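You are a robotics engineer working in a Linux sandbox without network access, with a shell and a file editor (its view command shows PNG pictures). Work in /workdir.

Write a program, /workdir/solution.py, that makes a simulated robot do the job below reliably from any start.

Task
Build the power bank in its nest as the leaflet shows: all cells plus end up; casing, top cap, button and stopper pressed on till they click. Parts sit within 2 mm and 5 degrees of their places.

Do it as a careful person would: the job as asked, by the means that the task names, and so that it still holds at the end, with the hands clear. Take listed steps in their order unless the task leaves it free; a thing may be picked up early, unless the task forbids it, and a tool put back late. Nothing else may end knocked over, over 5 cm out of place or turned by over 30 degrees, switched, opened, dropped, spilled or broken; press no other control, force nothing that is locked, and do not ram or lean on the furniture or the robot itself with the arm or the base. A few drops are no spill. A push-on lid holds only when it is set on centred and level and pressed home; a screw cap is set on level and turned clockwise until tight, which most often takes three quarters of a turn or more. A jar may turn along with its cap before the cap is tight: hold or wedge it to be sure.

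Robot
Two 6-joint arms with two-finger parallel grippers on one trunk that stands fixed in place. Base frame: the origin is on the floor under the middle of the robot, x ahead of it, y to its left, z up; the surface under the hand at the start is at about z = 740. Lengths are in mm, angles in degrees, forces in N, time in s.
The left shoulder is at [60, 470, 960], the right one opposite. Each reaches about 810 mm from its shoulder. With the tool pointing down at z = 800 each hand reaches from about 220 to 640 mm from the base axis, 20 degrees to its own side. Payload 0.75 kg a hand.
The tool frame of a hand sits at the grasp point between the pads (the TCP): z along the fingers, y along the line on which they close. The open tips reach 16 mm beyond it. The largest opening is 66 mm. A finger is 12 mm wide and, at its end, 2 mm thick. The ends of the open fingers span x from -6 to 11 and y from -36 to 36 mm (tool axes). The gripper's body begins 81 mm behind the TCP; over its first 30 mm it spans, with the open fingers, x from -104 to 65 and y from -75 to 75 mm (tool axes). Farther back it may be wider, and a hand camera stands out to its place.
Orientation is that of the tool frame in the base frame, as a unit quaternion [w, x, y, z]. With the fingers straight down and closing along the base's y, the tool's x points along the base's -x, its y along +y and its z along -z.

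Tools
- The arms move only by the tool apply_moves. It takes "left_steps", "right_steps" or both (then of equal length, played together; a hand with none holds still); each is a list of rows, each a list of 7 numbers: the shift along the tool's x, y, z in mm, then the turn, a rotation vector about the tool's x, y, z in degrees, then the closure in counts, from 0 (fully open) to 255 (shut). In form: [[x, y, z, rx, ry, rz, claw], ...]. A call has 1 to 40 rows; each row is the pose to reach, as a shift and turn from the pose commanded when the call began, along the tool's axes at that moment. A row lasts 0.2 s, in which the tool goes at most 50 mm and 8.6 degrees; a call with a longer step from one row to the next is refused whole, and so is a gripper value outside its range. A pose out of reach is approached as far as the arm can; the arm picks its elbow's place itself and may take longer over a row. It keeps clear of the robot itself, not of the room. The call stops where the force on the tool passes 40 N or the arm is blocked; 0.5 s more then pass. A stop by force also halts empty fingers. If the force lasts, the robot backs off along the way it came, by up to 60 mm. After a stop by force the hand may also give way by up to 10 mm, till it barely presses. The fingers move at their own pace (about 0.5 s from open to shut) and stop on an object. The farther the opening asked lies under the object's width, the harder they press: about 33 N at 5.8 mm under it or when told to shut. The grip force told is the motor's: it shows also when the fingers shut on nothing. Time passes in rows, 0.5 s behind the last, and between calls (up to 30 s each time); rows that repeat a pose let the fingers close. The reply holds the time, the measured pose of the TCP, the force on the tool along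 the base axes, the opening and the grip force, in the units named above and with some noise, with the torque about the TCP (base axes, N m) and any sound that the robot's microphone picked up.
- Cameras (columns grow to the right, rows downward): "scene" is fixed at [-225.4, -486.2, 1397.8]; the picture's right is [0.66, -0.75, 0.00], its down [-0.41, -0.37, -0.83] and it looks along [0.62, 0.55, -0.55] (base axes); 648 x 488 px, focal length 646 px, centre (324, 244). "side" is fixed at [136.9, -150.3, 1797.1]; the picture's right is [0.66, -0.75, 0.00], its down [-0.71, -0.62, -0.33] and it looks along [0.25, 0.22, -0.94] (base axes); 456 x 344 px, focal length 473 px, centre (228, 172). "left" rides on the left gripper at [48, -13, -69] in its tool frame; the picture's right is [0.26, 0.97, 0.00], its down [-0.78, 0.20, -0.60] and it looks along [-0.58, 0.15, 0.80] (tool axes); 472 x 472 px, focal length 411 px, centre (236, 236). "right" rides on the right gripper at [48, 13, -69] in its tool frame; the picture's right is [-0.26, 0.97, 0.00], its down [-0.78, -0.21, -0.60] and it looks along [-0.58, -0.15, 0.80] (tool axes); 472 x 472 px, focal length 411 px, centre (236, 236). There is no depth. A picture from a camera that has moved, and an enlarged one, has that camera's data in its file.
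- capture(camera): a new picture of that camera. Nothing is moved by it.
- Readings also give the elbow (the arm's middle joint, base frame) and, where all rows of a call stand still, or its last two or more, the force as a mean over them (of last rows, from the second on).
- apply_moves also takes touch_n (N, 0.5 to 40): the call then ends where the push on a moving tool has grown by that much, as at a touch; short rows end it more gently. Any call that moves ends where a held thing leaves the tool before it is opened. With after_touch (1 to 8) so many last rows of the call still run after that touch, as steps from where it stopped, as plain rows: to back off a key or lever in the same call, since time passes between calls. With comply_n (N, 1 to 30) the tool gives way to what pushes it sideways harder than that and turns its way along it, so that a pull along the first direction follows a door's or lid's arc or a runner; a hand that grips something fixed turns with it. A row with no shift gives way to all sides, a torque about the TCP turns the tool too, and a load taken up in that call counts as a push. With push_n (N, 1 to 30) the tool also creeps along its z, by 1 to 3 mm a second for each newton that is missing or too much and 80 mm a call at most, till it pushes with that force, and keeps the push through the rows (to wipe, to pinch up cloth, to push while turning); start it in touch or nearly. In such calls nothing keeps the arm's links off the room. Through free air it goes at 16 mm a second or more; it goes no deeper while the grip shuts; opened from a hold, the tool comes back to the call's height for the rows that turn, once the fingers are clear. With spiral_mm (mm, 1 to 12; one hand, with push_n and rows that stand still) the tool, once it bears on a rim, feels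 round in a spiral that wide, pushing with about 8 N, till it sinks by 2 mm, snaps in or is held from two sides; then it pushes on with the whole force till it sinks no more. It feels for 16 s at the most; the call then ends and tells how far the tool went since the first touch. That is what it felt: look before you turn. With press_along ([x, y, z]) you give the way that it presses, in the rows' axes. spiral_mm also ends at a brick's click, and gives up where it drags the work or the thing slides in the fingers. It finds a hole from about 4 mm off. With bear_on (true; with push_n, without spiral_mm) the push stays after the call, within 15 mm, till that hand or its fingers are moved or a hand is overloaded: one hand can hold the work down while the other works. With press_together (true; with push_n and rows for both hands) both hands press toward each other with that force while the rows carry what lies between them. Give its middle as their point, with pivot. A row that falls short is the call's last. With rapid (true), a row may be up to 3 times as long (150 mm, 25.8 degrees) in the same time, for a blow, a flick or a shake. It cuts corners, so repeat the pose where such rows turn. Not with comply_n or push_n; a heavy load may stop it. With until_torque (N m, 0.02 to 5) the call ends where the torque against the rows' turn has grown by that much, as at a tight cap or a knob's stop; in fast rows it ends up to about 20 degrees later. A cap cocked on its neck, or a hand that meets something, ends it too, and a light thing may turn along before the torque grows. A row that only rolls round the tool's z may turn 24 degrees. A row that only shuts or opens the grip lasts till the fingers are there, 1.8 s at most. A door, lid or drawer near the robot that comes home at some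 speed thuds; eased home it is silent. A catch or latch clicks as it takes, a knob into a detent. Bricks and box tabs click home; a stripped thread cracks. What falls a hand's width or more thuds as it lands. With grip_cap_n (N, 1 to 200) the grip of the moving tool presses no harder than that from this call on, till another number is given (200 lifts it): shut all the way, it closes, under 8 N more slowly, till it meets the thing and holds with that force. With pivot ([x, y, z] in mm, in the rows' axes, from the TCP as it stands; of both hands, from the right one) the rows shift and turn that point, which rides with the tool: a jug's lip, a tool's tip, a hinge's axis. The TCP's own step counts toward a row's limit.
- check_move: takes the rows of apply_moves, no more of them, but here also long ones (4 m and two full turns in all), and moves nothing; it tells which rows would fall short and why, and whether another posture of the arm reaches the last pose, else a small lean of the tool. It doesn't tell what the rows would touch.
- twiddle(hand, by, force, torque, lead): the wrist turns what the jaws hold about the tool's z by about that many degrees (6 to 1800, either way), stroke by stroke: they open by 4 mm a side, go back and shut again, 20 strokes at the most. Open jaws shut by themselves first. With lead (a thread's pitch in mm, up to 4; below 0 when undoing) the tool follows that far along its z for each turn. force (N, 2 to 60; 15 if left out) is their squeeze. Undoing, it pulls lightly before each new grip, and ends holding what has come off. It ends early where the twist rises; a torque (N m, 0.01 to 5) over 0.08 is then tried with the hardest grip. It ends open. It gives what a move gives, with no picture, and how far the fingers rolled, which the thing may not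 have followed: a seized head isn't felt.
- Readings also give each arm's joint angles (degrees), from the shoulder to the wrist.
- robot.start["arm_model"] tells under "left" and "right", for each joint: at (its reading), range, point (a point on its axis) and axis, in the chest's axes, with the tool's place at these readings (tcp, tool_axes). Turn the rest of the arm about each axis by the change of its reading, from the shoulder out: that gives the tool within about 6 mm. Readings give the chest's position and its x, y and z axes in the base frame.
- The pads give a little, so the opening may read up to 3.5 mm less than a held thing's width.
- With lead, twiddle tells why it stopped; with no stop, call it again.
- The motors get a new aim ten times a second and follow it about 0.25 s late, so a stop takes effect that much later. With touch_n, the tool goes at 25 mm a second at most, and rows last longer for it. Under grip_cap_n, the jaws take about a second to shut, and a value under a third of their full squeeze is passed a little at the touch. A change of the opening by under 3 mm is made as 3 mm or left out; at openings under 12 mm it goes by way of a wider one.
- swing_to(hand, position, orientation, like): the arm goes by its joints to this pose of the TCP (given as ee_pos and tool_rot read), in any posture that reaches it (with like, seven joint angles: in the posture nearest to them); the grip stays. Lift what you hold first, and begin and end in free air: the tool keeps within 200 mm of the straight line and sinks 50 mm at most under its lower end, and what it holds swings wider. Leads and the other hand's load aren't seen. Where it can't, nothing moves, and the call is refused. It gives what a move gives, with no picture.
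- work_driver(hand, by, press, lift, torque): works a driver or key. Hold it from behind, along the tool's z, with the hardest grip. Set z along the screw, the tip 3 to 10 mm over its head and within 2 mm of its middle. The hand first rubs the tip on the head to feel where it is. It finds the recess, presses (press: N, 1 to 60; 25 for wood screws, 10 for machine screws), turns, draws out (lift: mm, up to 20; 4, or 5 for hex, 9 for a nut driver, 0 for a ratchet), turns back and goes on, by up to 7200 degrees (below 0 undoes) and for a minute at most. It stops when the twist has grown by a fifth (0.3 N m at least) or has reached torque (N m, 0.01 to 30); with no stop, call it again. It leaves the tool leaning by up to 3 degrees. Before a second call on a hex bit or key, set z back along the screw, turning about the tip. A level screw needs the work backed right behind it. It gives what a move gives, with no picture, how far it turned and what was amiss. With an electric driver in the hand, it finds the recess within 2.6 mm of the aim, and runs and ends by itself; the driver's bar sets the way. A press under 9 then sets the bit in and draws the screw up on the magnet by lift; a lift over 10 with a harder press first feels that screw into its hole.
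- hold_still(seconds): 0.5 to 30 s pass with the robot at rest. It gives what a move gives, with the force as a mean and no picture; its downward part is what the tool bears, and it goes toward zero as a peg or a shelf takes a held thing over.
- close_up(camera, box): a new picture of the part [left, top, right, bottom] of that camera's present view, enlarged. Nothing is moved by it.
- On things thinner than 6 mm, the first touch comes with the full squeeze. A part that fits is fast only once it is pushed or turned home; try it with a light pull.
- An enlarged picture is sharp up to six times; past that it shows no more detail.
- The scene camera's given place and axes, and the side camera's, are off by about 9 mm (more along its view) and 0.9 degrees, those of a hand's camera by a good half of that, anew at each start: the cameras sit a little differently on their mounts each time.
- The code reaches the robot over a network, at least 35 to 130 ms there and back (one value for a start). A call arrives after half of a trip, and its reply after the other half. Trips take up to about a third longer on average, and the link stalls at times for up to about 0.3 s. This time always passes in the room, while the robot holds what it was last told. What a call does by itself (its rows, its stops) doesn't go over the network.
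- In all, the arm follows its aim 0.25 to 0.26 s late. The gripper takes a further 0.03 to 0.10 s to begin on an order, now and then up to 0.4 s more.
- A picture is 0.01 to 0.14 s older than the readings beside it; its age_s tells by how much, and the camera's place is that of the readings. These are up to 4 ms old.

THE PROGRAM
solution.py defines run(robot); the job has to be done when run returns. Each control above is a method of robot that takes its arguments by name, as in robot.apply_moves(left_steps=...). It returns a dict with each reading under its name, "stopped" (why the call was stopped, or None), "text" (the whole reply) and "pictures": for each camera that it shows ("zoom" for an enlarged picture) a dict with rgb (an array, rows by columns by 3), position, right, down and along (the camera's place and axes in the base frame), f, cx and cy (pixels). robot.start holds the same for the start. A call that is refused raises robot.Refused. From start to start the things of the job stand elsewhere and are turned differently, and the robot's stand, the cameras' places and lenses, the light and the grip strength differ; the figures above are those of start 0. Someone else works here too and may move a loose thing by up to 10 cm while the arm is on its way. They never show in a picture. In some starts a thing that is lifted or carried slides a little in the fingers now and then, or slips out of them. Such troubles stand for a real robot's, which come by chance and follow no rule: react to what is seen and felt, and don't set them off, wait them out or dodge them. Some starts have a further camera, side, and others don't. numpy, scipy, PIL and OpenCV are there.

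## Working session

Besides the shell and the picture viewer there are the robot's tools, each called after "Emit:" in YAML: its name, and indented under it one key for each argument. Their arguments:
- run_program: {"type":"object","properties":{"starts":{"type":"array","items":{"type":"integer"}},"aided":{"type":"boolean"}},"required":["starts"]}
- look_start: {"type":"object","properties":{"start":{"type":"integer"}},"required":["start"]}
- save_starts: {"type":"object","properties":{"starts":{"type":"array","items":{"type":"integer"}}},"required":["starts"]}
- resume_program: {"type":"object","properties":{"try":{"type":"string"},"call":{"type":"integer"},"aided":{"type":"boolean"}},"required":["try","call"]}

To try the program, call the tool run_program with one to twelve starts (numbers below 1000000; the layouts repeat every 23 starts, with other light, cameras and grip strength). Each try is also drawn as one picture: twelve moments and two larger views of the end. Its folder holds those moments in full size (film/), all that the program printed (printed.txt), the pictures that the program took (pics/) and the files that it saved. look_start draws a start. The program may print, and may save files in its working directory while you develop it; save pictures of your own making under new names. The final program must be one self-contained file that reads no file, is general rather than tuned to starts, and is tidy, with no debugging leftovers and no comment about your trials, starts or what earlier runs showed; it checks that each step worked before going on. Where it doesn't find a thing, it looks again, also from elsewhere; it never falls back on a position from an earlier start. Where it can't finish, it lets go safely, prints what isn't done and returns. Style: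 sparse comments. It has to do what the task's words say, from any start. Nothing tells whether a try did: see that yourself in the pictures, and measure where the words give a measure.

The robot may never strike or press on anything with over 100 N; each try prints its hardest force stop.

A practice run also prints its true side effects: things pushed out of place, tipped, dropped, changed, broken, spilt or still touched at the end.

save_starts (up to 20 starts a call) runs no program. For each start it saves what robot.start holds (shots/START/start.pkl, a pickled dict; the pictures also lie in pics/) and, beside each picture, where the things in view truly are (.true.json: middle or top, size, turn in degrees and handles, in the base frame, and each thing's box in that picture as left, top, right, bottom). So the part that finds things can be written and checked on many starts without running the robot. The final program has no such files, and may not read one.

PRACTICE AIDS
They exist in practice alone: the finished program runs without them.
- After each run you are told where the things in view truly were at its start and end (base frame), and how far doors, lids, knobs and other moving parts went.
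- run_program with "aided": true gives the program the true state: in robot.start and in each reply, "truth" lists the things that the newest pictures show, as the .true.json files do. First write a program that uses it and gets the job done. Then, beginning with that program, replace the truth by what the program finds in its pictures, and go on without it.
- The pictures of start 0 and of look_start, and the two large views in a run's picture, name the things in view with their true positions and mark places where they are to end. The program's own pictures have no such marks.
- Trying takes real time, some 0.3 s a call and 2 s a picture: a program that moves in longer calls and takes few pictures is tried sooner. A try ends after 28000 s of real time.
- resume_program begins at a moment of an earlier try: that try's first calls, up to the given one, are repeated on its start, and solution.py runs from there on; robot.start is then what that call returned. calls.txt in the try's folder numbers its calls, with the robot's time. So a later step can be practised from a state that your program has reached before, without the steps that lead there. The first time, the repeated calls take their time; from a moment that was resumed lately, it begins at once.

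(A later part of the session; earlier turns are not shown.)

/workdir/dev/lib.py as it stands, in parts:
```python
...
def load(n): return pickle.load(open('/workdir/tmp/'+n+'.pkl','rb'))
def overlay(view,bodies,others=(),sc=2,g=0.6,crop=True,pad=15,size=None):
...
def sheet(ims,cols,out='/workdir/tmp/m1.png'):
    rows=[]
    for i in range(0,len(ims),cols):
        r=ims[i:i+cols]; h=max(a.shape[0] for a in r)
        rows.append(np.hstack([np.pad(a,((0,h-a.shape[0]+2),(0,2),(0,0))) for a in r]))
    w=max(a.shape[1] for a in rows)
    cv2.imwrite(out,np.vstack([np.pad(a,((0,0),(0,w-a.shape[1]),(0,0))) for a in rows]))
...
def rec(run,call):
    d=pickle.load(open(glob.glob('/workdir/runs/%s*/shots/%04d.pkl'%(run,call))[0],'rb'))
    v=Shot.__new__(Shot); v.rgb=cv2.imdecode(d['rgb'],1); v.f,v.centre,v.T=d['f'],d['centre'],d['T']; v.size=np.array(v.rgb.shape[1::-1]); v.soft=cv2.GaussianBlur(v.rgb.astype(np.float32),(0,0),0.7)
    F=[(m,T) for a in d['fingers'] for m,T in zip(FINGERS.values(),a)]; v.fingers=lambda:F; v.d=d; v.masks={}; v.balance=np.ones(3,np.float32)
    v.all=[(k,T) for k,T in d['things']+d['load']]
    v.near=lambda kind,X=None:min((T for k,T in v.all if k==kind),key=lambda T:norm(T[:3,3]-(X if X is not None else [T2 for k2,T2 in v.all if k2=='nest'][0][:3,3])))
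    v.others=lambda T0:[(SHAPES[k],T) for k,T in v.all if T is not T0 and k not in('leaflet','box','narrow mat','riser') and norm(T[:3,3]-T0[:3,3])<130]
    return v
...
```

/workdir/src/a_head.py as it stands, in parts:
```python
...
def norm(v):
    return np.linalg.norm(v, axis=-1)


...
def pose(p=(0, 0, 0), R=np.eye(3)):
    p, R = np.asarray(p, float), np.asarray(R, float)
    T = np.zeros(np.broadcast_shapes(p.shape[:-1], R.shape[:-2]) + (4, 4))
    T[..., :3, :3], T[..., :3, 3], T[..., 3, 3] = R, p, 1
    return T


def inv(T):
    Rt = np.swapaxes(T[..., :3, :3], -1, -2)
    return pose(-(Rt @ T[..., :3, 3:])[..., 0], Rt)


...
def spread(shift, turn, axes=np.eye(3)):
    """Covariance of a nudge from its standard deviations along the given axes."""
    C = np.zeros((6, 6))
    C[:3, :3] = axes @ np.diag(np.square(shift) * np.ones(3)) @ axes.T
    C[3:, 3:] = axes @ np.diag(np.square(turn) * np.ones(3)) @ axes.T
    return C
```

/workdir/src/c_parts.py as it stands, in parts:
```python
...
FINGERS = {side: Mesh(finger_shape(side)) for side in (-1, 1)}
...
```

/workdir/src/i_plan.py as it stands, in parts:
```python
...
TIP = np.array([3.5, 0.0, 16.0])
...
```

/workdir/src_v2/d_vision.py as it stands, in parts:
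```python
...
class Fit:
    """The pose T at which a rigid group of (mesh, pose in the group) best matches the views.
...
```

```bash
cd /workdir; for s in 40 32; do echo "== $s"; grep -E "BUILT|TROUBLE|BUG|ABANDON|AUDIT|SETTLE" runs/032_start$s/log.txt | sed 's/ real.*//; s/the commanded pose.*//; s/TROUBLE //' | cut -c1-140; done; echo == 43; grep -E "^\[" runs/032_start43/log.txt | head -30 | cut -c1-190
```

```text
== 40
[94] BUILT bottom cap 1 sim 178
[130] BUILT green plate 2 sim 228
[171] BUILT black holder 3 sim 277
[203] BUILT cell 4 sim 321
[253] BUILT cell 5 sim 406
[283] BUILT cell 6 sim 455
[313] BUILT cell 7 sim 505
[347] BUILT cell 8 sim 559
[374] BUILT orange holder 9 sim 597
[501] Trouble('the red plate does not go in') in ['deliver', 'run', 'put_in', 'enter']
[503] ABANDON
[513] AUDIT 9
[578] BUILT red plate 10 sim 806
[677] Trouble('the board does not go in') in ['deliver', 'run', 'put_in', 'enter']
[679] ABANDON
[688] AUDIT 10
[720] Lost('the board is not where it was') in ['pick', 'lose']
[724] AUDIT 10
[743] Lost('the board is not where it was') in ['choose', 'lose']
[747] AUDIT 10
[783] Trouble('the arm was stopped: stopped in row 3 (left hand): the held thing left the tool; 
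[785] Lost('the board has slipped out') in ['deliver']
[790] AUDIT 10
[826] Lost('the board is not where it was') in ['pick', 'lose']
[831] AUDIT 10
[865] Lost('the board is not where it was') in ['pick', 'lose']
[869] AUDIT 10
[888] Lost('the board is not where it was') in ['choose', 'lose']
[892] AUDIT 10
[911] Lost('no board is in sight') in ['choose']
[915] AUDIT 10
[948] Lost('the board is not where it was') in ['pick', 'lose']
[953] AUDIT 10
[984] Lost('the board is not where it was') in ['pick', 'lose']
== 32
[92] BUILT bottom cap 1 sim 159
[148] BUILT green plate 2 sim 221
[180] BUILT black holder 3 sim 259
[214] BUILT cell 4 sim 306
[247] BUILT cell 5 sim 352
[269] Trouble('the cell is upside down') in ['deliver', 'run', 'put_in', 'approach']
[271] ABANDON
[279] AUDIT 5
[332] BUILT cell 6 sim 483
[375] BUILT cell 7 sim 546
[408] BUILT cell 8 sim 586
[449] BUILT orange holder 9 sim 642
[541] BUILT red plate 10 sim 726
[663] Trouble('the board does not go in') in ['deliver', 'run', 'put_in', 'enter']
[665] ABANDON
[674] AUDIT 10
[693] Lost('the board is not where it was') in ['choose', 'lose']
[697] AUDIT 10
[729] Lost('the board is not where it was') in ['pick', 'lose']
[733] AUDIT 10
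[763] Lost('the board is not where it was') in ['pick', 'lose']
[768] AUDIT 10
[805] Lost('the board is not where it was') in ['pick', 'lose']
[810] AUDIT 10
[829] Lost('the board is not where it was') in ['choose', 'lose']
[833] AUDIT 10
[872] Lost('the board is not where it was') in ['pick', 'lose']
[876] AUDIT 10
[907] Lost('the board is not where it was') in ['pick', 'lose']
[912] AUDIT 10
[950] Lost('the orange holder is not in its place') in ['put_in', 'approach', 'look', 'sight_guides']
[964] AUDIT 10
[1025] BUILT board 11 sim 1280
[1045] Lost('the casing is not where it was') in ['pick', 'lose']
[1050] AUDIT 11
[1087] Trouble('the casing is not seen in the hand') in ['deliver', 'sight_load']
== 43
[44] STOCK 15 red plate [ 554 -263  754] 2; green plate [425 224 754] 2; orange holder [414   9 748] 1; top cap [ 488 -398  749] 4; bottom cap [353 272 752] 2; cell [ 614 -456  774] 0; black
[46] EXAMINED casing [564.3 185.9 759.9] yaw 54.4 tilt 90.5 TRUE [560, 187, 760] yaw -125 tilt 90
[50] EXAMINED button [ 559.6 -363.1  752.3] yaw 3.3 tilt 0.0 TRUE [558, -362, 752] yaw 8 tilt 0
[55] EXAMINED stopper [371.5 -99.3 745.7] yaw 33.6 tilt 0.0 TRUE [369, -99, 746] yaw -146 tilt 0
[57] poles 1
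[57] EXAMINED cell [ 678.8 -259.9  750.2] yaw 92.0 tilt 90.2 TRUE [677, -258, 749] yaw 92 tilt 90
[57] PICK orange holder right cost 6.4 ASIDE [404.  -8. 740.] at [0.  0.  4.2] z [-0.34  0.   -0.94] 35.7 35.7
[59] locate orange holder s0.63 n369 moved [ 0.4  0.2  1.2  1.5  0.2 -0. ] [414.9   9.4 748.9] yaw -106.7 tilt 1.3 TRUE [411, 10, 748] yaw 74 tilt 0
[69] locate orange holder s0.55 n281 moved [-0.1 -0.  -0.2 -0.8  1.1 -0.8] [415.3  10.5 775.2] yaw -106.7 tilt 1.4 TRUE [411, 11, 774] yaw 74 tilt 0
[69] PUT orange holder
[71] locate orange holder s0.59 n278 moved [0.  0.  0.1 0.  0.1 0. ] [401.1  -7.1 769.6] yaw -89.8 tilt 0.1 TRUE [398, -7, 768] yaw 90 tilt 1
[76] PICK orange holder left cost 6.4 ASIDE [404.  -8. 740.] at [0.  0.  4.2] z [-0.34  0.   -0.94] 35.7 35.7
[79] locate orange holder s0.71 n363 moved [ 0.7  0.   0.6 -1.1  0.7  0. ] [405.4  -6.5 748.1] yaw 90.0 tilt 1.3 TRUE [402, -6, 748] yaw 90 tilt 0
[88] locate orange holder s0.59 n260 moved [ 0.3 -0.2 -0.2  0.3  0.5  0.6] [405.1  -7.1 772.2] yaw 89.6 tilt 1.3 TRUE [401, -7, 772] yaw 90 tilt 0
[88] PUT orange holder
[90] locate orange holder s0.61 n255 moved [ 0.  -0.  -0.   0.3  0.1 -0. ] [404.2  -7.6 772.7] yaw 104.8 tilt 0.2 TRUE [400, -7, 772] yaw 105 tilt 1
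[95] PICK orange holder left cost 6.3 ASIDE [404.  -8. 740.] at [0.  0.  4.2] z [-0.34  0.   -0.94] 35.7 35.7
[97] locate orange holder s0.68 n362 moved [ 0.2 -0.5  0.8 -1.3  0.1 -0.1] [405.   -9.1 748.3] yaw 104.9 tilt 1.3 TRUE [401, -9, 748] yaw 105 tilt 0
[106] locate orange holder s0.57 n262 moved [ 0.3  0.2 -0.5  0.4  0.7  0.8] [405.8  -8.2 773.6] yaw 105.2 tilt 0.9 TRUE [402, -8, 773] yaw 105 tilt 0
[106] PUT orange holder
[108] locate orange holder s0.60 n262 moved [ 0.  -0.1 -0.   0.3  0.1 -0. ] [404.9  -7.6 773.1] yaw 105.1 tilt 0.1 TRUE [401, -7, 773] yaw 105 tilt 1
[113] PICK orange holder left cost 6.3 ASIDE [404.  -8. 740.] at [0.  0.  4.2] z [-0.34  0.   -0.94] 35.7 35.7
[115] locate orange holder s0.70 n363 moved [-0.5 -1.1  0.6 -1.2  0.1 -0.1] [403.7  -9.4 748.1] yaw 104.9 tilt 1.2 TRUE [400, -9, 748] yaw 105 tilt 0
[122] locate orange holder s0.63 n257 moved [ 0.1  0.6 -0.4  0.7  0.5  0.1] [405.2  -8.6 773.3] yaw 104.9 tilt 1.0 TRUE [401, -8, 774] yaw 105 tilt 0
[122] PUT orange holder
[124] locate orange holder s0.62 n261 moved [-0.   0.  -0.1  0.1  0.  -0. ] [404.   -6.8 772.1] yaw 104.8 tilt 0.0 TRUE [400, -6, 772] yaw 105 tilt 1
[129] PICK orange holder left cost 6.3 ASIDE [404.  -8. 740.] at [0.  0.  4.2] z [-0.34  0.   -0.94] 35.7 35.7
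[131] locate orange holder s0.69 n364 moved [-0.1 -0.7  0.7 -1.3  0.3 -0.2] [404.3  -8.6 748.2] yaw 104.8 tilt 1.3 TRUE [401, -8, 748] yaw 105 tilt 0
[139] locate orange holder s0.61 n251 moved [ 0.3  0.2 -0.5  0.7  0.4  0. ] [402.6  -7.9 773.9] yaw 104.1 tilt 0.6 TRUE [399, -7, 774] yaw 104 tilt 1
[139] PUT orange holder
```

```bash
cd /workdir; cat > dev/seg.sh <<'E'
#!/bin/bash
# seg.sh RUN START FROM TO [all]
awk -v a=$3 -v b=$4 -v all=$5 '{n=$1; gsub(/[\[\]]/,"",n); if(n+0>=a && n+0<=b && (all!="" || $1 ~ /^\[/)) print}' /workdir/runs/$1_start$2/log.txt | sed 's/  */ /g' | cut -c1-${W:-170}
E
chmod +x dev/seg.sh; dev/seg.sh 032 30 343 425; cat dev/v.py; cat dev/v2.py
```

```text
[343] SEEN orange holder z [-0. 0.2 -0.2 0.1] xy [[-0.0, 0.4], [0.0, 0.3]] TRUE [440, 125, 819] yaw 90 tilt 0
[343] BUILT orange holder 9 sim 564 real 724 cpu 51 mem 349
[343] PICK red plate right cost 4.7 last at [12. 0. 0.7] z [-0.64 0. -0.77] 32.0 32.0
[346] locate red plate s0.90 n468 moved [-0.6 -1.6 1.3 -1.1 0.3 -0.3] [456. -95.7 755.1] yaw -90.1 tilt 1.2 TRUE [457, -96, 754] yaw -90 tilt 0
[353] locate red plate s0.88 n413 moved [-0.1 0. -1.1 2.1 -0.6 0.7] [456.3 -95.3 779.9] yaw -88.8 tilt 1.2 TRUE [458, -95, 779] yaw -89 tilt 1
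[355] locate red plate s0.73 n412 moved [ 0.1 0. 0.1 0.2 -0.7 -0. ] [464. 118.6 849. ] yaw -89.7 tilt 0.7 TRUE [466, 118, 848] yaw -90 tilt 1
[355] stack 10 orange holder 1 s0.60 n180 [ 0.3 -0.4 -0.1 0. 0. 0. ]
[355] stack 1 orange holder 1 s0.52 n198 [ 0.1 0. 0.1 -0.1 0.1 0.1]
[360] stack 10 orange holder 1 s0.35 n552 [-0.3 1.8 -0.1 0.2 0.1 0.2]
[360] stack 1 orange holder 1 s0.36 n307 [-0. 0.1 0.1 0.1 -0.1 -0. ]
[360] stack 1 orange holder 2 s0.39 n360 [ 0.9 -0. -0.7 -0.1 -0.2 -0.2]
[360] locate red plate s0.61 n872 moved [-0.3 0. -1.2 -1.2 1.1 0.3] [437.8 125.6 834. ] yaw -89.4 tilt 1.4 TRUE [440, 125, 834] yaw -90 tilt 1
[360] LOOK red plate h [10.5 10.2 12.2 11.8] off [[-0.1, -0.2], [-1.4, -0.7]]
[364] DIP
[367] stack 1 orange holder 2 s0.33 n288 [-0.8 -0.8 -0.2 -0.2 0. 0.2]
[367] locate red plate s0.54 n853 moved [-0.1 -0.5 -0.6 -0.2 -1.2 0.1] [438.4 125.2 823.6] yaw -89.7 tilt 0.8 TRUE [441, 125, 824] yaw -90 tilt 0
[367] LOOK red plate h [0.4 0.7 1. 1.2] off [[-0.5, -0.5], [0.4, 0.4]]
[367] ENTERED red plate 4.75 [0.4 0.7 1. 1.2] low 0.0
[368] LOWERED red plate [1. 1.1 0.9 1.1]
[373] SEEN red plate z [-0.8 -0.6 -0.1 0.1] xy [[-0.1, -0.2], [-0.2, 0.4]] TRUE [440, 125, 823] yaw -89 tilt 0
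[373] BUILT red plate 10 sim 601 real 773 cpu 53 mem 349
[373] PICK board left cost 4.4 last at [-12. 0. -0.5] z [ 0.5 0. -0.87] 32.3 32.3
[376] locate board s0.64 n347 moved [-1.2 -0.4 0. 0. -0.1 -0.1] [399.6 -94.6 758.5] yaw -90.0 tilt 0.1 TRUE [401, -96, 758] yaw -90 tilt 0
[376] locate board s0.54 n333 moved [ -1.2 -0.5 -0.3 -0. -0.3 179.9] [399.6 -94.7 758.2] yaw 90.0 tilt 0.2 TRUE [401, -96, 758] yaw -90 tilt 0
[384] locate board s0.51 n439 moved [-0.1 0.8 0. 0.2 3. 0. ] [399.3 -95.5 783.5] yaw -90.7 tilt 1.8 TRUE [401, -96, 784] yaw -91 tilt 2
[386] locate board s0.48 n441 moved [-0. 0.1 0. -0. -0. -0. ] [471.3 126.8 852.6] yaw -89.9 tilt 0.4 TRUE [474, 126, 853] yaw -90 tilt 0
[386] stack 11 red plate 1 s0.35 n209 [ 0.1 -0.2 -0.1 0.1 0.2 0.2]
[386] stack 2 red plate 1 s0.43 n178 [ 0.3 -0.1 0.2 0. -0. 0.2]
[391] stack 11 red plate 1 s0.41 n435 [ 0. -0.7 -0.3 -0. -0. -0.1]
[391] stack 2 red plate 1 s0.46 n219 [-0. 0. 0. -0. 0. 0.]
[391] stack 2 red plate 2 s0.29 n317 [-0.3 -0.1 0.3 0.1 -0. 0.2]
[391] locate board s0.36 n813 moved [-0.1 -0.1 0.5 -0.8 0. -0.1] [435.9 126.9 836.8] yaw -89.5 tilt 0.8 TRUE [439, 126, 837] yaw -90 tilt 0
[391] LOOK board h [7. 7. 8.4 8.4] off [[-1.3, -1.2], [-1.3, -1.9]]
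[393] DIP
[396] stack 2 red plate 2 s0.26 n292 [-0.4 0.8 -0. 0. -0.1 -0. ]
[396] locate board s0.51 n807 moved [-0.1 0.8 -0.1 1. -0.1 0.3] [437.9 126.5 833. ] yaw -88.4 tilt 1.0 TRUE [441, 125, 833] yaw -89 tilt 1
[396] LOOK board h [4.9 4.8 3.1 3.1] off [[-0.2, -0.4], [0.1, 1.3]]
[399] stack 2 red plate 2 s0.36 n366 [ 0. 0.2 0.2 0.1 -0. 0.1]
[399] locate board s0.40 n802 moved [-0.1 0. 0.4 -0.4 0.8 -0.1] [438.9 127.1 838.2] yaw -88.5 tilt 1.2 TRUE [442, 126, 838] yaw -89 tilt 1
[399] LOOK board h [10. 9.8 8.5 8.2] off [[-0.6, -0.8], [1.2, 2.0]]
[408] DIP
[411] stack 2 red plate 2 s0.29 n296 [ 0.1 0. 0.2 0. -0. 0. ]
[411] locate board s0.40 n796 moved [ 0. 0. -0.1 0.1 -0.5 0.1] [438. 126. 833.6] yaw -88.9 tilt 1.1 TRUE [441, 125, 833] yaw -89 tilt 2
[411] LOOK board h [4.7 5. 4. 4.3] off [[0.5, 0.4], [0.7, 0.9]]
[414] stack 2 red plate 2 s0.34 n351 [ 0. 0.1 0.1 0. -0. -0.1]
[414] locate board s0.38 n805 moved [ 0.1 -0.3 0.1 -0.4 -0.1 -0. ] [438. 126.4 837.2] yaw -88.9 tilt 1.3 TRUE [441, 125, 837] yaw -89 tilt 2
[414] LOOK board h [8.1 8.5 7.7 8.1] off [[0.2, 0.2], [0.6, 1.0]]
[420] DIP
[423] stack 2 red plate 2 s0.19 n290 [-0.1 0. 0.1 0.1 -0.1 -0. ]
[423] locate board s0.39 n802 moved [-0.1 0.2 -0.1 0.3 0.1 -0. ] [436.9 126.6 833. ] yaw -89.0 tilt 0.7 TRUE [440, 125, 833] yaw -89 tilt 1
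[423] LOOK board h [4.5 4.5 3.3 3.3] off [[0.1, 0.0], [-0.5, -0.1]]
import sys; sys.path.insert(0,'/workdir/dev')
from lib import *
run=sys.argv[1]; kinds=sys.argv[2].split(','); calls=[int(c) for c in sys.argv[3].split(',')]; size=int(sys.argv[4]) if len(sys.argv)>4 else 480
ims=[]
for c in calls:
    v=rec(run,c); B=[(SHAPES[k],v.near(k)) for k in kinds]
    O=[(SHAPES[k],T) for k,T in v.all if k not in('leaflet','box','narrow mat','riser') and all(T is not b[1] for b in B) and norm(T[:3,3]-B[0][1][:3,3])<130]+v.fingers()
    ims.append(label(overlay(v,B,O,size=size,pad=25),'%d %s'%(c,v.d['arm'])))
sheet(ims,int(sys.argv[5]) if len(sys.argv)>5 else 2)
import sys; sys.path.insert(0,'/workdir/dev')
from lib import *
# overlay of everything near the nest
run=sys.argv[1]; calls=[int(c) for c in sys.argv[2].split(',')]; size=int(sys.argv[3]); ims=[]
for c in calls:
    v=rec(run,c); N=v.near('nest'); 
    B=[(SHAPES[k],T) for k,T in v.all if k in (*KINDS,'nest') and norm((T[:3,3]-N[:3,3])[:2])<62]
    ims.append(label(overlay(v,B,v.fingers(),size=size,pad=25),'%d %s'%(c,v.d['arm'])))
sheet(ims,int(sys.argv[4]) if len(sys.argv)>4 else 2)
```

```bash
cd /workdir; OMP_NUM_THREADS=1 timeout 100 python3 dev/v.py 032_start30 "board,orange holder" 395,396,422,423 640 2>&1 | tail -3
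```

```text
(no output)
```

View /workdir/tmp/m1.png

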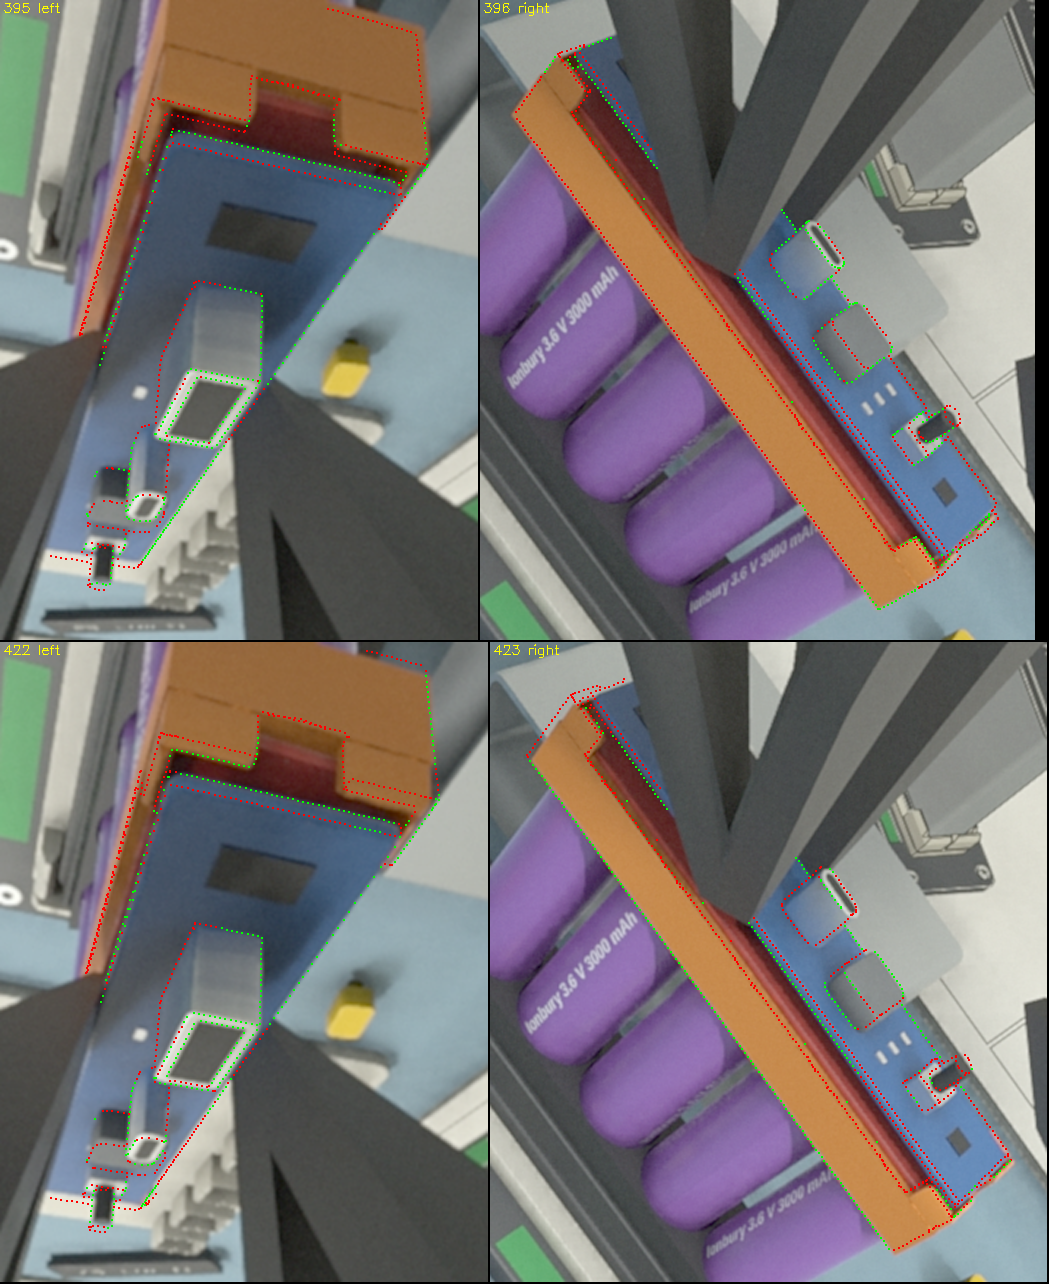

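```bash
cd /workdir; dev/seg.sh 032 40 374 578 | grep -E "PICK|LOOK|ENTERED|LOWER|SEEN" | cut -c1-120; echo; dev/seg.sh 032 32 449 541 | grep -E "PICK|LOOK|ENTERED|LOWER|SEEN"| cut -c1-120; for s in 23 28 30 36; do dev/seg.sh 032 $s 0 2000 | grep -E "(PICK|ENTERED|LOWERED|SEEN) (red|board)"| cut -c1-120; done
```

```text
[374] SEEN orange holder z [0.8 0.7 0.4 0.3] xy [[0.1, 0.4], [0.1, 0.4]] TRUE [490, 126, 819] yaw 91 tilt 0
[374] PICK red plate right cost 8.1 last at [38. 0. 1.] z [-0.71 0. -0.71] 32.0 32.0
[392] LOOK red plate h [7.3 7.4 8.6 8.7] off [[2.1, 1.9], [-1.6, -1.1]]
[401] LOOK red plate h [7.2 6.9 4.3 4.1] off [[-0.1, -0.5], [-2.1, -0.1]]
[404] LOOK red plate h [10.4 10.2 7.8 7.6] off [[0.2, -0.0], [-0.7, 0.1]]
[418] LOOK red plate h [6.2 6.1 4.9 4.8] off [[0.3, 0.2], [0.9, 1.2]]
[421] LOOK red plate h [12.2 12.3 10.8 10.8] off [[-0.3, -0.4], [1.5, 1.8]]
[434] LOOK red plate h [5.6 5.5 4. 3.9] off [[-1.8, -2.0], [-1.4, -0.2]]
[437] LOOK red plate h [10.3 10.4 9.2 9.3] off [[-0.9, -1.0], [-0.9, -0.1]]
[442] LOOK red plate h [5.2 5. 4.8 4.6] off [[0.3, 0.3], [1.1, 1.2]]
[445] LOOK red plate h [11.8 11.7 11.6 11.4] off [[0.9, 0.9], [1.7, 1.8]]
[451] LOOK red plate h [6.7 6.7 3.6 3.6] off [[-0.4, -0.5], [-0.1, 0.0]]
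[454] LOOK red plate h [12.9 13. 9.6 9.7] off [[1.0, 1.3], [3.1, 0.8]]
[468] LOOK red plate h [6.5 6.2 4.3 4. ] off [[-1.5, -1.7], [-1.9, -0.7]]
[471] LOOK red plate h [8.8 8.4 6.9 6.5] off [[3.2, 2.6], [-5.4, -2.0]]
[485] LOOK red plate h [5.6 4.7 4.8 3.9] off [[-2.8, -2.4], [2.6, -0.4]]
[488] LOOK red plate h [8.4 7.4 7.8 6.8] off [[-1.8, -1.3], [1.8, -2.0]]
[497] LOOK red plate h [4.6 4.7 4.7 4.8] off [[0.3, 0.4], [2.0, 1.6]]
[500] LOOK red plate h [8.8 9. 9.3 9.5] off [[1.9, 2.0], [3.7, 3.2]]
[532] PICK red plate left cost 3.7 last at [0. 0. 1.3] z [-0.17 0. -0.98] 32.0 32.0
[550] LOOK red plate h [5.9 5.9 8.4 8.4] off [[-1.4, -1.4], [-1.6, -1.3]]
[562] LOOK red plate h [5. 5.4 2.3 2.7] off [[0.1, 0.1], [-0.6, -0.5]]
[565] LOOK red plate h [12.4 12.8 9.6 10.1] off [[0.7, 0.6], [-0.9, -0.1]]
[572] LOOK red plate h [2.5 2.5 2.4 2.5] off [[-0.1, -0.1], [-0.3, 0.2]]
[572] ENTERED red plate 4.75 [2.5 2.5 2.4 2.5] low 0.6
[573] LOWERED red plate [-0.5 -0.5 -0.6 -0.6]
[578] SEEN red plate z [1. 0.8 0.6 0.4] xy [[0.2, -0.9], [0.0, 0.2]] TRUE [489, 125, 823] yaw 90 tilt 0
[578] PICK board left cost 5.0 last at [-12. 0. -0.1] z [ 0.57 0. -0.82] 32.3 32.3

[449] SEEN orange holder z [0.5 0.4 0.4 0.4] xy [[0.3, 0.4], [0.4, 0.1]] TRUE [491, -26, 819] yaw 90 tilt 0
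[449] PICK red plate right cost 2.7 last at [ 0. 0. -0.8] z [-0.34 0. -0.94] 32.0 32.0
[468] LOOK red plate h [7.9 7.8 8.7 8.5] off [[2.2, 2.1], [-1.8, -1.5]]
[479] LOOK red plate h [2.3 2.6 3.6 3.9] off [[-0.3, -0.3], [0.2, 0.3]]
[482] LOOK red plate h [ 9.6 9.9 10.6 10.9] off [[-1.3, -1.2], [1.7, 1.3]]
[486] LOOK red plate h [3.6 3.7 4. 4.2] off [[0.3, 0.2], [-0.1, 0.4]]
[489] LOOK red plate h [8.7 8.9 9.1 9.2] off [[0.7, 0.7], [0.8, 1.2]]
[495] LOOK red plate h [3.6 3.5 3.9 3.9] off [[0.1, 0.2], [-0.2, -0.5]]
[498] LOOK red plate h [8. 7.9 8.3 8.2] off [[-0.5, -0.5], [0.9, 0.8]]
[511] LOOK red plate h [5.4 5.9 2.3 2.8] off [[-0.7, -0.5], [1.5, 0.3]]
[514] LOOK red plate h [11.1 11.5 7.5 7.9] off [[-0.4, -0.2], [1.8, 0.5]]
[528] LOOK red plate h [3.3 3.5 2.1 2.4] off [[0.3, 0.3], [-0.1, 0.3]]
[531] LOOK red plate h [9.1 9.1 7.8 7.8] off [[0.9, 0.9], [-0.4, -0.5]]
[536] LOOK red plate h [1.9 1.7 1.9 1.8] off [[0.2, 0.1], [-0.6, 0.0]]
[536] ENTERED red plate 4.75 [1.9 1.7 1.9 1.8] low 1.7
[536] LOWERED red plate [1.9 1.7 1.9 1.8]
[541] SEEN red plate z [0.2 0.3 0.3 0.5] xy [[0.1, -0.7], [0.1, -0.4]] TRUE [491, -26, 823] yaw 90 tilt 0
[541] PICK board right cost 2.8 last at [ 0. 0. -1.3] z [-0.34 0. -0.94] 32.3 32.3
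[389] PICK red plate right cost 3.2 last at [0. 0. 0.] z [ 0.5 -0. -0.87] 32.0 32.0
[418] ENTERED red plate 4.75 [2.4 3.1 1. 1.6] low 2.5
[418] LOWERED red plate [2.4 3.1 1. 1.6]
[423] SEEN red plate z [0.7 0.6 0.7 0.5] xy [[0.6, 0.0], [0.7, -0.4]] TRUE [441, 74, 823] yaw -89 tilt 0
[423] PICK board right cost 3.4 last at [ 0. 0. -0.5] z [-0.5 0. -0.87] 32.3 32.3
[684] PICK board left cost 3.7 last at [0. 0. 1.3] z [ 0.17 -0. -0.98] 32.3 32.3
[731] ENTERED board 3.15 [-0.4 -0.3 0. 0.1] low 0.0
[731] LOWERED board [-0.4 -0.3 0. 0.1]
[736] SEEN board z [-0.3 -0.2 0. 0.1] xy [[0.4, 1.1], [0.6, -0.1]] TRUE [441, 75, 829] yaw -90 tilt 0
[492] PICK red plate right cost 4.7 last at [12. 0. 1.] z [-0.71 0. -0.71] 32.0 32.0
[524] ENTERED red plate 4.75 [2. 2.2 2.5 2.7] low 0.0
[525] LOWERED red plate [2.1 2.1 1.6 1.7]
[530] SEEN red plate z [-0.6 0.1 -0.4 0.2] xy [[-0.1, -0.2], [-0.2, 0.4]] TRUE [491, 75, 823] yaw -90 tilt 0
[530] PICK board right cost 5.0 last at [12. 0. 0.5] z [-0.71 0. -0.71] 32.3 32.3
[681] PICK board right cost 7.3 last at [12. 0. 3.6] z [-0.64 0. -0.77] 25.3 32.3
[844] PICK board left cost 3.7 last at [0. 0. 1.7] z [ 0.26 -0. -0.97] 32.3 32.3
[884] PICK board left cost 3.7 last at [0. 0. 1.7] z [ 0.26 -0. -0.97] 32.3 32.3
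[919] PICK board left cost 4.8 last at [-12. 0. 1.3] z [ 0.17 -0. -0.98] 25.3 32.3
[944] ENTERED board 3.15 [1. 1.1 0.8 0.9] low 0.0
[945] LOWERED board [0.6 0.7 0.7 0.8]
[950] SEEN board z [0.9 1. 0.7 0.8] xy [[0.1, 0.2], [0.1, 0.1]] TRUE [491, 76, 829] yaw -90 tilt 0
[343] PICK red plate right cost 4.7 last at [12. 0. 0.7] z [-0.64 0. -0.77] 32.0 32.0
[367] ENTERED red plate 4.75 [0.4 0.7 1. 1.2] low 0.0
[368] LOWERED red plate [1. 1.1 0.9 1.1]
[373] SEEN red plate z [-0.8 -0.6 -0.1 0.1] xy [[-0.1, -0.2], [-0.2, 0.4]] TRUE [440, 125, 823] yaw -89 tilt 0
[373] PICK board left cost 4.4 last at [-12. 0. -0.5] z [ 0.5 0. -0.87] 32.3 32.3
[500] PICK board left cost 3.7 last at [0. 0. 1.7] z [-0.26 0. -0.97] 32.3 32.3
[531] PICK board left cost 3.7 last at [0. 0. 1.7] z [-0.26 0. -0.97] 32.3 32.3
[561] PICK board left cost 3.7 last at [0. 0. 1.7] z [-0.26 0. -0.97] 32.3 32.3
[590] PICK board left cost 3.7 last at [0. 0. 1.7] z [-0.26 0. -0.97] 32.3 32.3
[621] PICK board left cost 3.7 last at [0. 0. 1.7] z [-0.26 0. -0.97] 32.3 32.3
[652] PICK board left cost 3.7 last at [0. 0. 1.7] z [-0.26 0. -0.97] 32.3 32.3
```

```bash
cd /workdir; cat src/g_calib.py src/d_vision.py
```

```text
# ---------------------------------------------------------------- calibrating the arms

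MODEL_ERROR = spread(0.3, 0.1)


class Thing:
    """A rigid thing on the table: its pose, and the covariance of that pose."""

    def __init__(self, kind, T, cov=None):
        self.kind, self.mesh, self.T, self.cov = kind, SHAPES[kind], T, cov
        self.step = None  # the step that built it in
        self.examined = self.can_wait = False

    def body(self):
        return self.mesh, self.T

    def middle(self):
        return apply(self.T, (self.mesh.lo + self.mesh.hi) / 2)

    def turned(self, R):
        """Its pose after a turn about its own middle."""
        return self.T @ centred(self.mesh) @ pose(R=R) @ inv(centred(self.mesh))


def centred(mesh):
    return pose((mesh.lo + mesh.hi) / 2)


def both(R):
    return np.kron(np.eye(2), R)


class Sighting:
    """A thing's pose as one shot gave it, in the camera's axes."""

    def __init__(self, shot, thing, fit):
        self.shot, self.thing, self.M = shot, thing, inv(shot.T) @ fit.T
        R = both(shot.T[:3, :3])
        self.weight = R.T @ fit.info @ np.linalg.inv(np.eye(6) + MODEL_ERROR @ fit.info) @ R


def calibrate(arms, sightings, anchors):
    """Finds the arms' errors and the poses of the things seen; anchors maps a thing to its prior (pose, covariance)."""
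    things = list(anchors)
    size = 36 + 6 * len(things)
    for turn in range(6):
        H, g = np.zeros((size, size)), np.zeros(size)
        H[:36, :36] = np.diag(np.tile(ERROR_SIZES, 2) ** -2.0)
        g[:36] = -H[:36, :36] @ np.concatenate([arm.error for arm in arms])
        for k, thing in enumerate(things):
            own = slice(36 + 6 * k, 42 + 6 * k)
            H[own, own] = np.linalg.inv(anchors[thing][1])
            g[own] = H[own, own] @ gap(anchors[thing][0], thing.T)
        for s in sightings:
            s.shot.place()
            seen, R = s.shot.T @ s.M, both(s.shot.T[:3, :3])
            r, W = gap(s.thing.T, seen), R @ s.weight @ R.T
            s.misfit = r @ W @ r
            if turn:
                W = W / (1 + s.misfit / (300 / 3 ** min(turn, 3)))
            J = np.c_[s.shot.arm.sway(s.shot.q, seen[:3, 3]), -np.eye(6)]
            at = np.r_[18 * arms.index(s.shot.arm) + np.arange(18), 36 + 6 * things.index(s.thing) + np.arange(6)]
            H[np.ix_(at, at)] += J.T @ W @ J
            g[at] += J.T @ W @ r
        C = np.linalg.inv(H)
        step = C @ g
        for k, arm in enumerate(arms):
            own = slice(18 * k, 18 * k + 18)
            arm.error, arm.doubt = arm.error + step[own], C[own, own]
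        for k, thing in enumerate(things):
            own = slice(36 + 6 * k, 42 + 6 * k)
            thing.T, thing.cov = nudged(thing.T, step[own]), C[own, own]


def view_doubt(shot, X):
    """Covariance of where a shot puts a thing at X, from what is unknown about its arm."""
    J = shot.arm.sway(shot.q, X)
    return J @ shot.arm.doubt @ J.T + MODEL_ERROR

# ---------------------------------------------------------------- fitting shapes to pictures

class View:
    """A picture with its camera's pose T (axes: right, down, along)."""

    def __init__(self, picture):
        self.rgb = np.asarray(picture['rgb'])[..., :3]
        self.f, self.centre = picture['f'], np.array([picture['cx'], picture['cy']], float)
        axes = np.c_[picture['right'], picture['down'], picture['along']]
        self.T = pose(picture['position'], Rotation.from_matrix(axes).as_matrix())
        self.size = np.array(self.rgb.shape[1::-1])
        self.soft = cv2.GaussianBlur(self.rgb.astype(np.float32), (0, 0), 0.7)

    def pixels(self, Xc):
        return self.centre + self.f * Xc[..., :2] / np.maximum(Xc[..., 2:], 1e-3)

    def project(self, X):
        return self.pixels(apply(inv(self.T), X))

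    def rays(self, u):
        d = (np.asarray(u, float) - self.centre) / self.f
        return np.concatenate([d, np.ones(d.shape[:-1] + (1,))], -1)

    def on_plane(self, u, z):
        d = self.rays(u) @ self.T[:3, :3].T
        return self.T[:3, 3] + d * ((z - self.T[2, 3]) / np.minimum(d[..., 2], -1e-3))[..., None]

    def inside(self, u, margin=0):
        return np.all((u >= margin) & (u <= self.size - margin), -1)

    def sample(self, u):
        u = (u - 0.5).astype(np.float32)
        return cv2.remap(self.soft, u[..., 0], u[..., 1], cv2.INTER_LINEAR, borderMode=cv2.BORDER_REPLICATE)


def cast(view, bodies, u):
    """For each pixel the depth, body number and colour of the first (mesh, pose) hit."""
    depth, owner, colour = np.full(len(u), np.inf), np.full(len(u), -1), np.zeros((len(u), 3))
    rays, x, y = view.rays(u), u[:, 0].astype(np.float32), u[:, 1].astype(np.float32)
    for number, (mesh, T) in enumerate(bodies):
        M = inv(view.T) @ T
        corners = apply(M, list(itertools.product(*zip(mesh.lo, mesh.hi))))
        if corners[:, 2].max() < 5:
            continue
        near = np.arange(len(u))
        if corners[:, 2].min() > 5:
            box = view.pixels(corners)
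            near = np.flatnonzero(np.all((u >= box.min(0)) & (u <= box.max(0)), 1))
            if not len(near):
                continue
        tri, normal = apply(M, mesh.tri), mesh.normal @ M[:3, :3].T
        offset = np.sum(normal * tri[:, 0], 1)
        front = np.flatnonzero((offset < 0) & (tri[:, :, 2].max(1) > 5))
        tri = tri[front]
        px = view.pixels(tri).astype(np.float32)
        lo, hi = px.min(1), px.max(1)
        cut = tri[:, :, 2].min(1) < 5
        lo[cut], hi[cut] = -1e6, 1e6
        xs, ys = x[near, None], y[near, None]
        p, t = np.nonzero((xs >= lo[:, 0]) & (xs <= hi[:, 0]) & (ys >= lo[:, 1]) & (ys <= hi[:, 1]))
        p = near[p]
        walls = np.cross(tri, np.roll(tri, -1, 1))
        hit = np.all(np.einsum('nkj,nj->nk', walls[t], rays[p]) <= 0, 1)
        p, t = p[hit], front[t[hit]]
        z = offset[t] / np.minimum(np.sum(normal[t] * rays[p], 1), -1e-9)
        order = np.argsort(-z)
        order = order[z[order] < depth[p[order]]]
        p, t = p[order], t[order]
        depth[p], owner[p] = z[order], number
        colour[p] = TONES[mesh.paint[t]] * (0.55 + 0.45 * np.clip(mesh.normal[t] @ T[2, :3], -0.3, 1))[:, None]
    return depth, owner, colour


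def tone(colour):
    return np.log(np.asarray(colour) + 10.0)


def visible_edges(view, bodies, others, count):
    """About count points on the edges of the bodies that should show, with the step in tone across each."""
    pieces = []
    for mesh, T in bodies:
        eye = apply(inv(T), view.T[:3, 3])
        facing = (np.sum(mesh.normal * (eye - mesh.tri[:, 0]), 1) > 0)[mesh.beside]
        pieces.append(apply(T, mesh.ends[np.where(mesh.sharp, facing.any(1), facing.sum(1) == 1)]))
    ends = np.concatenate(pieces)
    cam = apply(inv(view.T), ends)
    length = norm(np.diff(view.pixels(cam), axis=1)[:, 0])
    length = np.where(cam[:, :, 2].min(1) > 10, np.minimum(length, 1000), 0)
    total = np.cumsum(length)
    pitch = np.clip(total[-1] / count / 2, 2.5, 14)
    s = np.arange(pitch / 2, total[-1], pitch)
    index = np.searchsorted(total, s)
    t = ((total[index] - s) / length[index])[:, None]
    a, b = cam[index, 0], cam[index, 1]
    Xc = a + t * (b - a)
    u = view.pixels(Xc)
    along = unit(view.pixels(b) - view.pixels(a))
    seen = view.inside(u, 4)
    Xc, u, n = Xc[seen], u[seen], along[seen, ::-1] * (1, -1)
    hits = cast(view, bodies + others, np.r_[u - 1.2 * n, u + 1.2 * n])
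    depth, owner, colour = (h.reshape(2, len(u), *h.shape[1:]) for h in hits)
    slack = 1.0 + 6 * Xc[:, 2] / view.f
    own = (owner >= 0) & (owner < len(bodies)) & (np.abs(depth - Xc[:, 2]) < slack)
    keep = own.any(0) & (depth > Xc[:, 2] - slack).all(0)
    # What lies beyond an outline may be the table or something white.
    steps = np.stack([np.diff(tone(np.where(owner[..., None] < 0, PAINT[ground], colour)), axis=0)[0]
                      for ground in ('table', 'white')], 1)
    keep &= norm(steps).max(1) > 0.22
    return apply(view.T, Xc[keep]), u[keep], n[keep], steps[keep]


def hue(step):
    return step - step.mean(-1, keepdims=True)


def likeness(change, steps, noise, least=0.0):
    size, expected = norm(change)[..., None], norm(steps)[:, None]
    cos = (change @ np.swapaxes(unit(steps), 1, 2)) / (size + 1e-6)
    strength = np.clip(size / np.clip(0.6 * expected, 3 * noise, 10 * noise), 0, 1) * (size > noise) * (expected > least)
    return (np.clip((cos - 0.45) / 0.4, 0, 1) * strength).max(-1)


def edge_candidates(view, u, n, steps, reach, most=4):
    """Offsets along n at which the picture shows a step like the expected one, and how well it does."""
    t = np.arange(-reach - 2, reach + 3)
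    line = u[:, None] + t[None, :, None] * n[:, None]
    side = (n[:, ::-1] * (1.5, -1.5))[:, None]
    c = (view.sample(line) + view.sample(line + side) + view.sample(line - side)) / 3
    slope = norm(c[:, 2:] - c[:, :-2])
    left, mid, right = slope[:, :-2], slope[:, 1:-1], slope[:, 2:]
    logs = tone(c)
    change = logs[:, 4:] - logs[:, :-4]
    score = np.maximum(likeness(change, steps, 0.07), likeness(hue(change), hue(steps), 0.05, 0.17))
    score *= (mid >= left) & (mid > right) & (mid > 2.0) & view.inside(line[:, 2:-2], 2)
    offset = t[2:-2] + 0.5 * (left - right) / np.minimum(left - 2 * mid + right, -1e-6)
    best = np.argsort(-score * (1 - 0.3 * (t[2:-2] / reach) ** 2), 1)[:, :most]
    score = np.take_along_axis(score, best, 1)
    return np.where(score > 0, np.take_along_axis(offset, best, 1), 0), score


def edge_jacobian(view, X, n, origin):
    Xc = apply(inv(view.T), X)
    g = np.c_[n, -np.sum(n * Xc[:, :2], 1) / Xc[:, 2]] * (view.f / Xc[:, 2:]) @ view.T[:3, :3].T
    return np.c_[g, np.cross(X - origin, g) * np.pi / 180]


SCATTER = np.random.default_rng(0).normal(size=(800, 6))
EDGE_WEIGHT = 0.5


class Fit:
    """The pose T at which a rigid group of (mesh, pose in the group) best matches the views.

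    cov is the covariance of the guess; others are (mesh, pose) that may hide the group.
    score is the share of expected edge points found, info what the pictures alone tell about T.
    """

    def __init__(self, views, group, guess, cov, others=(), count=300, rounds=4):
        self.T, self.score, self.points, self.info = guess, 0.0, 0, np.zeros((6, 6))
        prior, search = np.linalg.inv(cov), cov
        for _ in range(rounds):
            bodies = [(mesh, self.T @ local) for mesh, local in group]
            rows = []
            for view in views:
                X, u, n, steps = visible_edges(view, bodies, [*others, *view.fingers()], count)
                if len(X):
                    J = edge_jacobian(view, X, n, self.T[:3, 3])
                    sigma = np.percentile(np.sqrt(np.sum(J @ search * J, 1)), 90)
                    reach = int(np.clip(2.5 * sigma + 2, 4, 45))
                    rows.append((J, *edge_candidates(view, u, n, steps, reach), np.full(len(J), reach)))
            if sum(len(r[0]) for r in rows) < 12:
                self.score, self.points = 0.0, 0
                return
            J, offset, score, reach = (np.concatenate(x) for x in zip(*rows))
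            step = self.settle(J, offset, score, reach.max(), search, prior, gap(self.T, guess))
            self.T = nudged(self.T, step)
            motion = np.abs(J @ step).max()
            if motion < 1.0:
                break
            search = np.linalg.inv(prior + J.T @ J / len(J) / min(0.4 * motion + 0.7, 6) ** 2)

    def settle(self, J, offset, score, reach, search, prior, past):
        # Edges of a rare direction, such as a long part's ends, get as much say as all the others.
        leverage = np.sum(J @ np.linalg.inv(J.T @ J + np.linalg.inv(search) * len(J) / 4) * J, 1)
        say = leverage / leverage.sum() / 2 + 0.5 / len(J)
        d = np.zeros((1, 6))
        width = max(reach / 6, 1.2)
        if reach > 5:
            some = np.unique(np.searchsorted(np.cumsum(say), (np.arange(160) + 0.5) / 160))
            t = np.arange(-reach - 1, reach + 2)
            root = np.linalg.cholesky(search).T
            for sigma, scale, kept in ((width, 1.2, 20), (max(width / 2, 1.0), 0.4, 8)):
                table = (score[some, None] * np.exp(-0.5 * ((t[:, None] - offset[some, None]) / sigma) ** 2)).max(-1)
                table[:, [0, -1]] = 0
                tries = np.r_[d, np.resize(d, SCATTER.shape) + SCATTER @ root * scale]
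                at = np.clip(np.rint(tries @ J[some].T).astype(int) + reach + 1, 0, len(t) - 1)
                d = tries[np.argsort(-table[np.arange(len(table)), at].sum(1))[:kept]]
            d = np.r_[d, np.zeros((1, 6))]
        for sigma in np.r_[np.geomspace(max(0.7 * width, 1.3), 0.7, 4 if reach <= 5 else 7), 0.6, 0.6]:
            r = offset - (d @ J.T)[..., None]
            w = score * np.exp(-0.5 * (r / sigma) ** 2)
            found = w.max(-1)
            w *= EDGE_WEIGHT * min(1, 1 / sigma) / (w.sum(-1, keepdims=True) + 0.25)
            H = J.T @ (w.sum(-1)[..., None] * J)
            d = d + np.linalg.solve(H + prior, ((w * r).sum(-1) @ J - (past + d) @ prior)[..., None])[..., 0]
        best = np.argmax(found @ say * min(len(J), 80) - 0.5 * np.sum((past + d) @ prior * (past + d), 1))
        self.score, self.points, self.info = found[best] @ say, len(J), H[best]
        return d[best]
```

```bash
cd /workdir; cat > dev/fing.py <<'E'
import sys; sys.path.insert(0,'/workdir/dev')
from lib import *
ims=[]
for s in (23,24,28,30,36,40,43,32):
    fs=sorted(glob.glob('runs/032_start%d/shots/*.pkl'%s)); out={'left':[],'right':[]}
    for f in fs[22:200]:
        d=pickle.load(open(f,'rb')); k=int(d['arm']=='right'); F=d['fingers'][k]
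        if len(out[d['arm']])>=5 or norm(F[0][:3,3]-F[1][:3,3])<65 or abs(d['f']-411)>30: continue
        v=rec('032_start%d'%s,int(f[-8:-4])); v.fingers=lambda:[]
        T=pose((F[0][:3,3]+F[1][:3,3])/2,F[0][:3,:3])
        fit=Fit([v],[(m,inv(T)@P) for m,P in zip(FINGERS.values(),F)],T,spread(1.5,0.2),count=400)
        out[d['arm']].append(np.r_[(inv(T)@fit.T@np.r_[TIP,1])[:3]-TIP,fit.score])
        if len(out[d['arm']])==1 and s in(30,32): ims.append(overlay(v,[(m,P) for m,P in zip(FINGERS.values(),F)],size=600,pad=10))
    for a in out:
        o=np.array(out[a]); print(s,a,len(o),np.median(o,0),o.std(0))
sheet(ims,2)
E
OMP_NUM_THREADS=1 timeout 200 python3 dev/fing.py 2>&1 | tail -18
```

```text
23 left 5 [ 0.18  0.13 -0.3   0.67] [0.01 0.02 0.05 0.05]
23 right 5 [-0.02  0.05 -0.79  0.55] [0.03 0.03 0.06 0.02]
24 left 5 [-0.06  0.02 -0.37  0.48] [0.03 0.05 0.06 0.05]
24 right 5 [-0.47 -0.1  -0.61  0.38] [0.02 0.05 0.06 0.02]
28 left 5 [ 0.43 -0.41 -0.25  0.36] [0.02 0.02 0.06 0.01]
28 right 5 [ 0.16 -0.2  -0.77  0.48] [0.01 0.01 0.06 0.03]
30 left 5 [-0.07 -0.16 -0.24  0.62] [0.02 0.05 0.15 0.02]
30 right 5 [-0.12 -0.13 -0.78  0.48] [0.03 0.04 0.17 0.02]
36 left 5 [-0.48  0.22 -1.32  0.58] [0.05 0.02 0.09 0.02]
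36 right 5 [-0.19 -0.19 -1.43  0.6 ] [0.04 0.02 0.11 0.03]
40 left 5 [ 0.03  0.01 -1.47  0.47] [0.04 0.04 0.23 0.02]
40 right 5 [-0.59  0.13 -0.44  0.58] [0.07 0.03 0.12 0.04]
43 left 5 [-0.28 -0.38 -0.94  0.61] [0.01 0.   0.01 0.  ]
43 right 2 [ 0.16 -0.13 -1.26  0.56] [0.   0.   0.01 0.  ]
32 left 5 [ 0.09  0.06 -0.94  0.7 ] [0.03 0.01 0.07 0.06]
32 right 5 [-0.19 -0.11 -0.79  0.55] [0.01 0.03 0.18 0.04]
```

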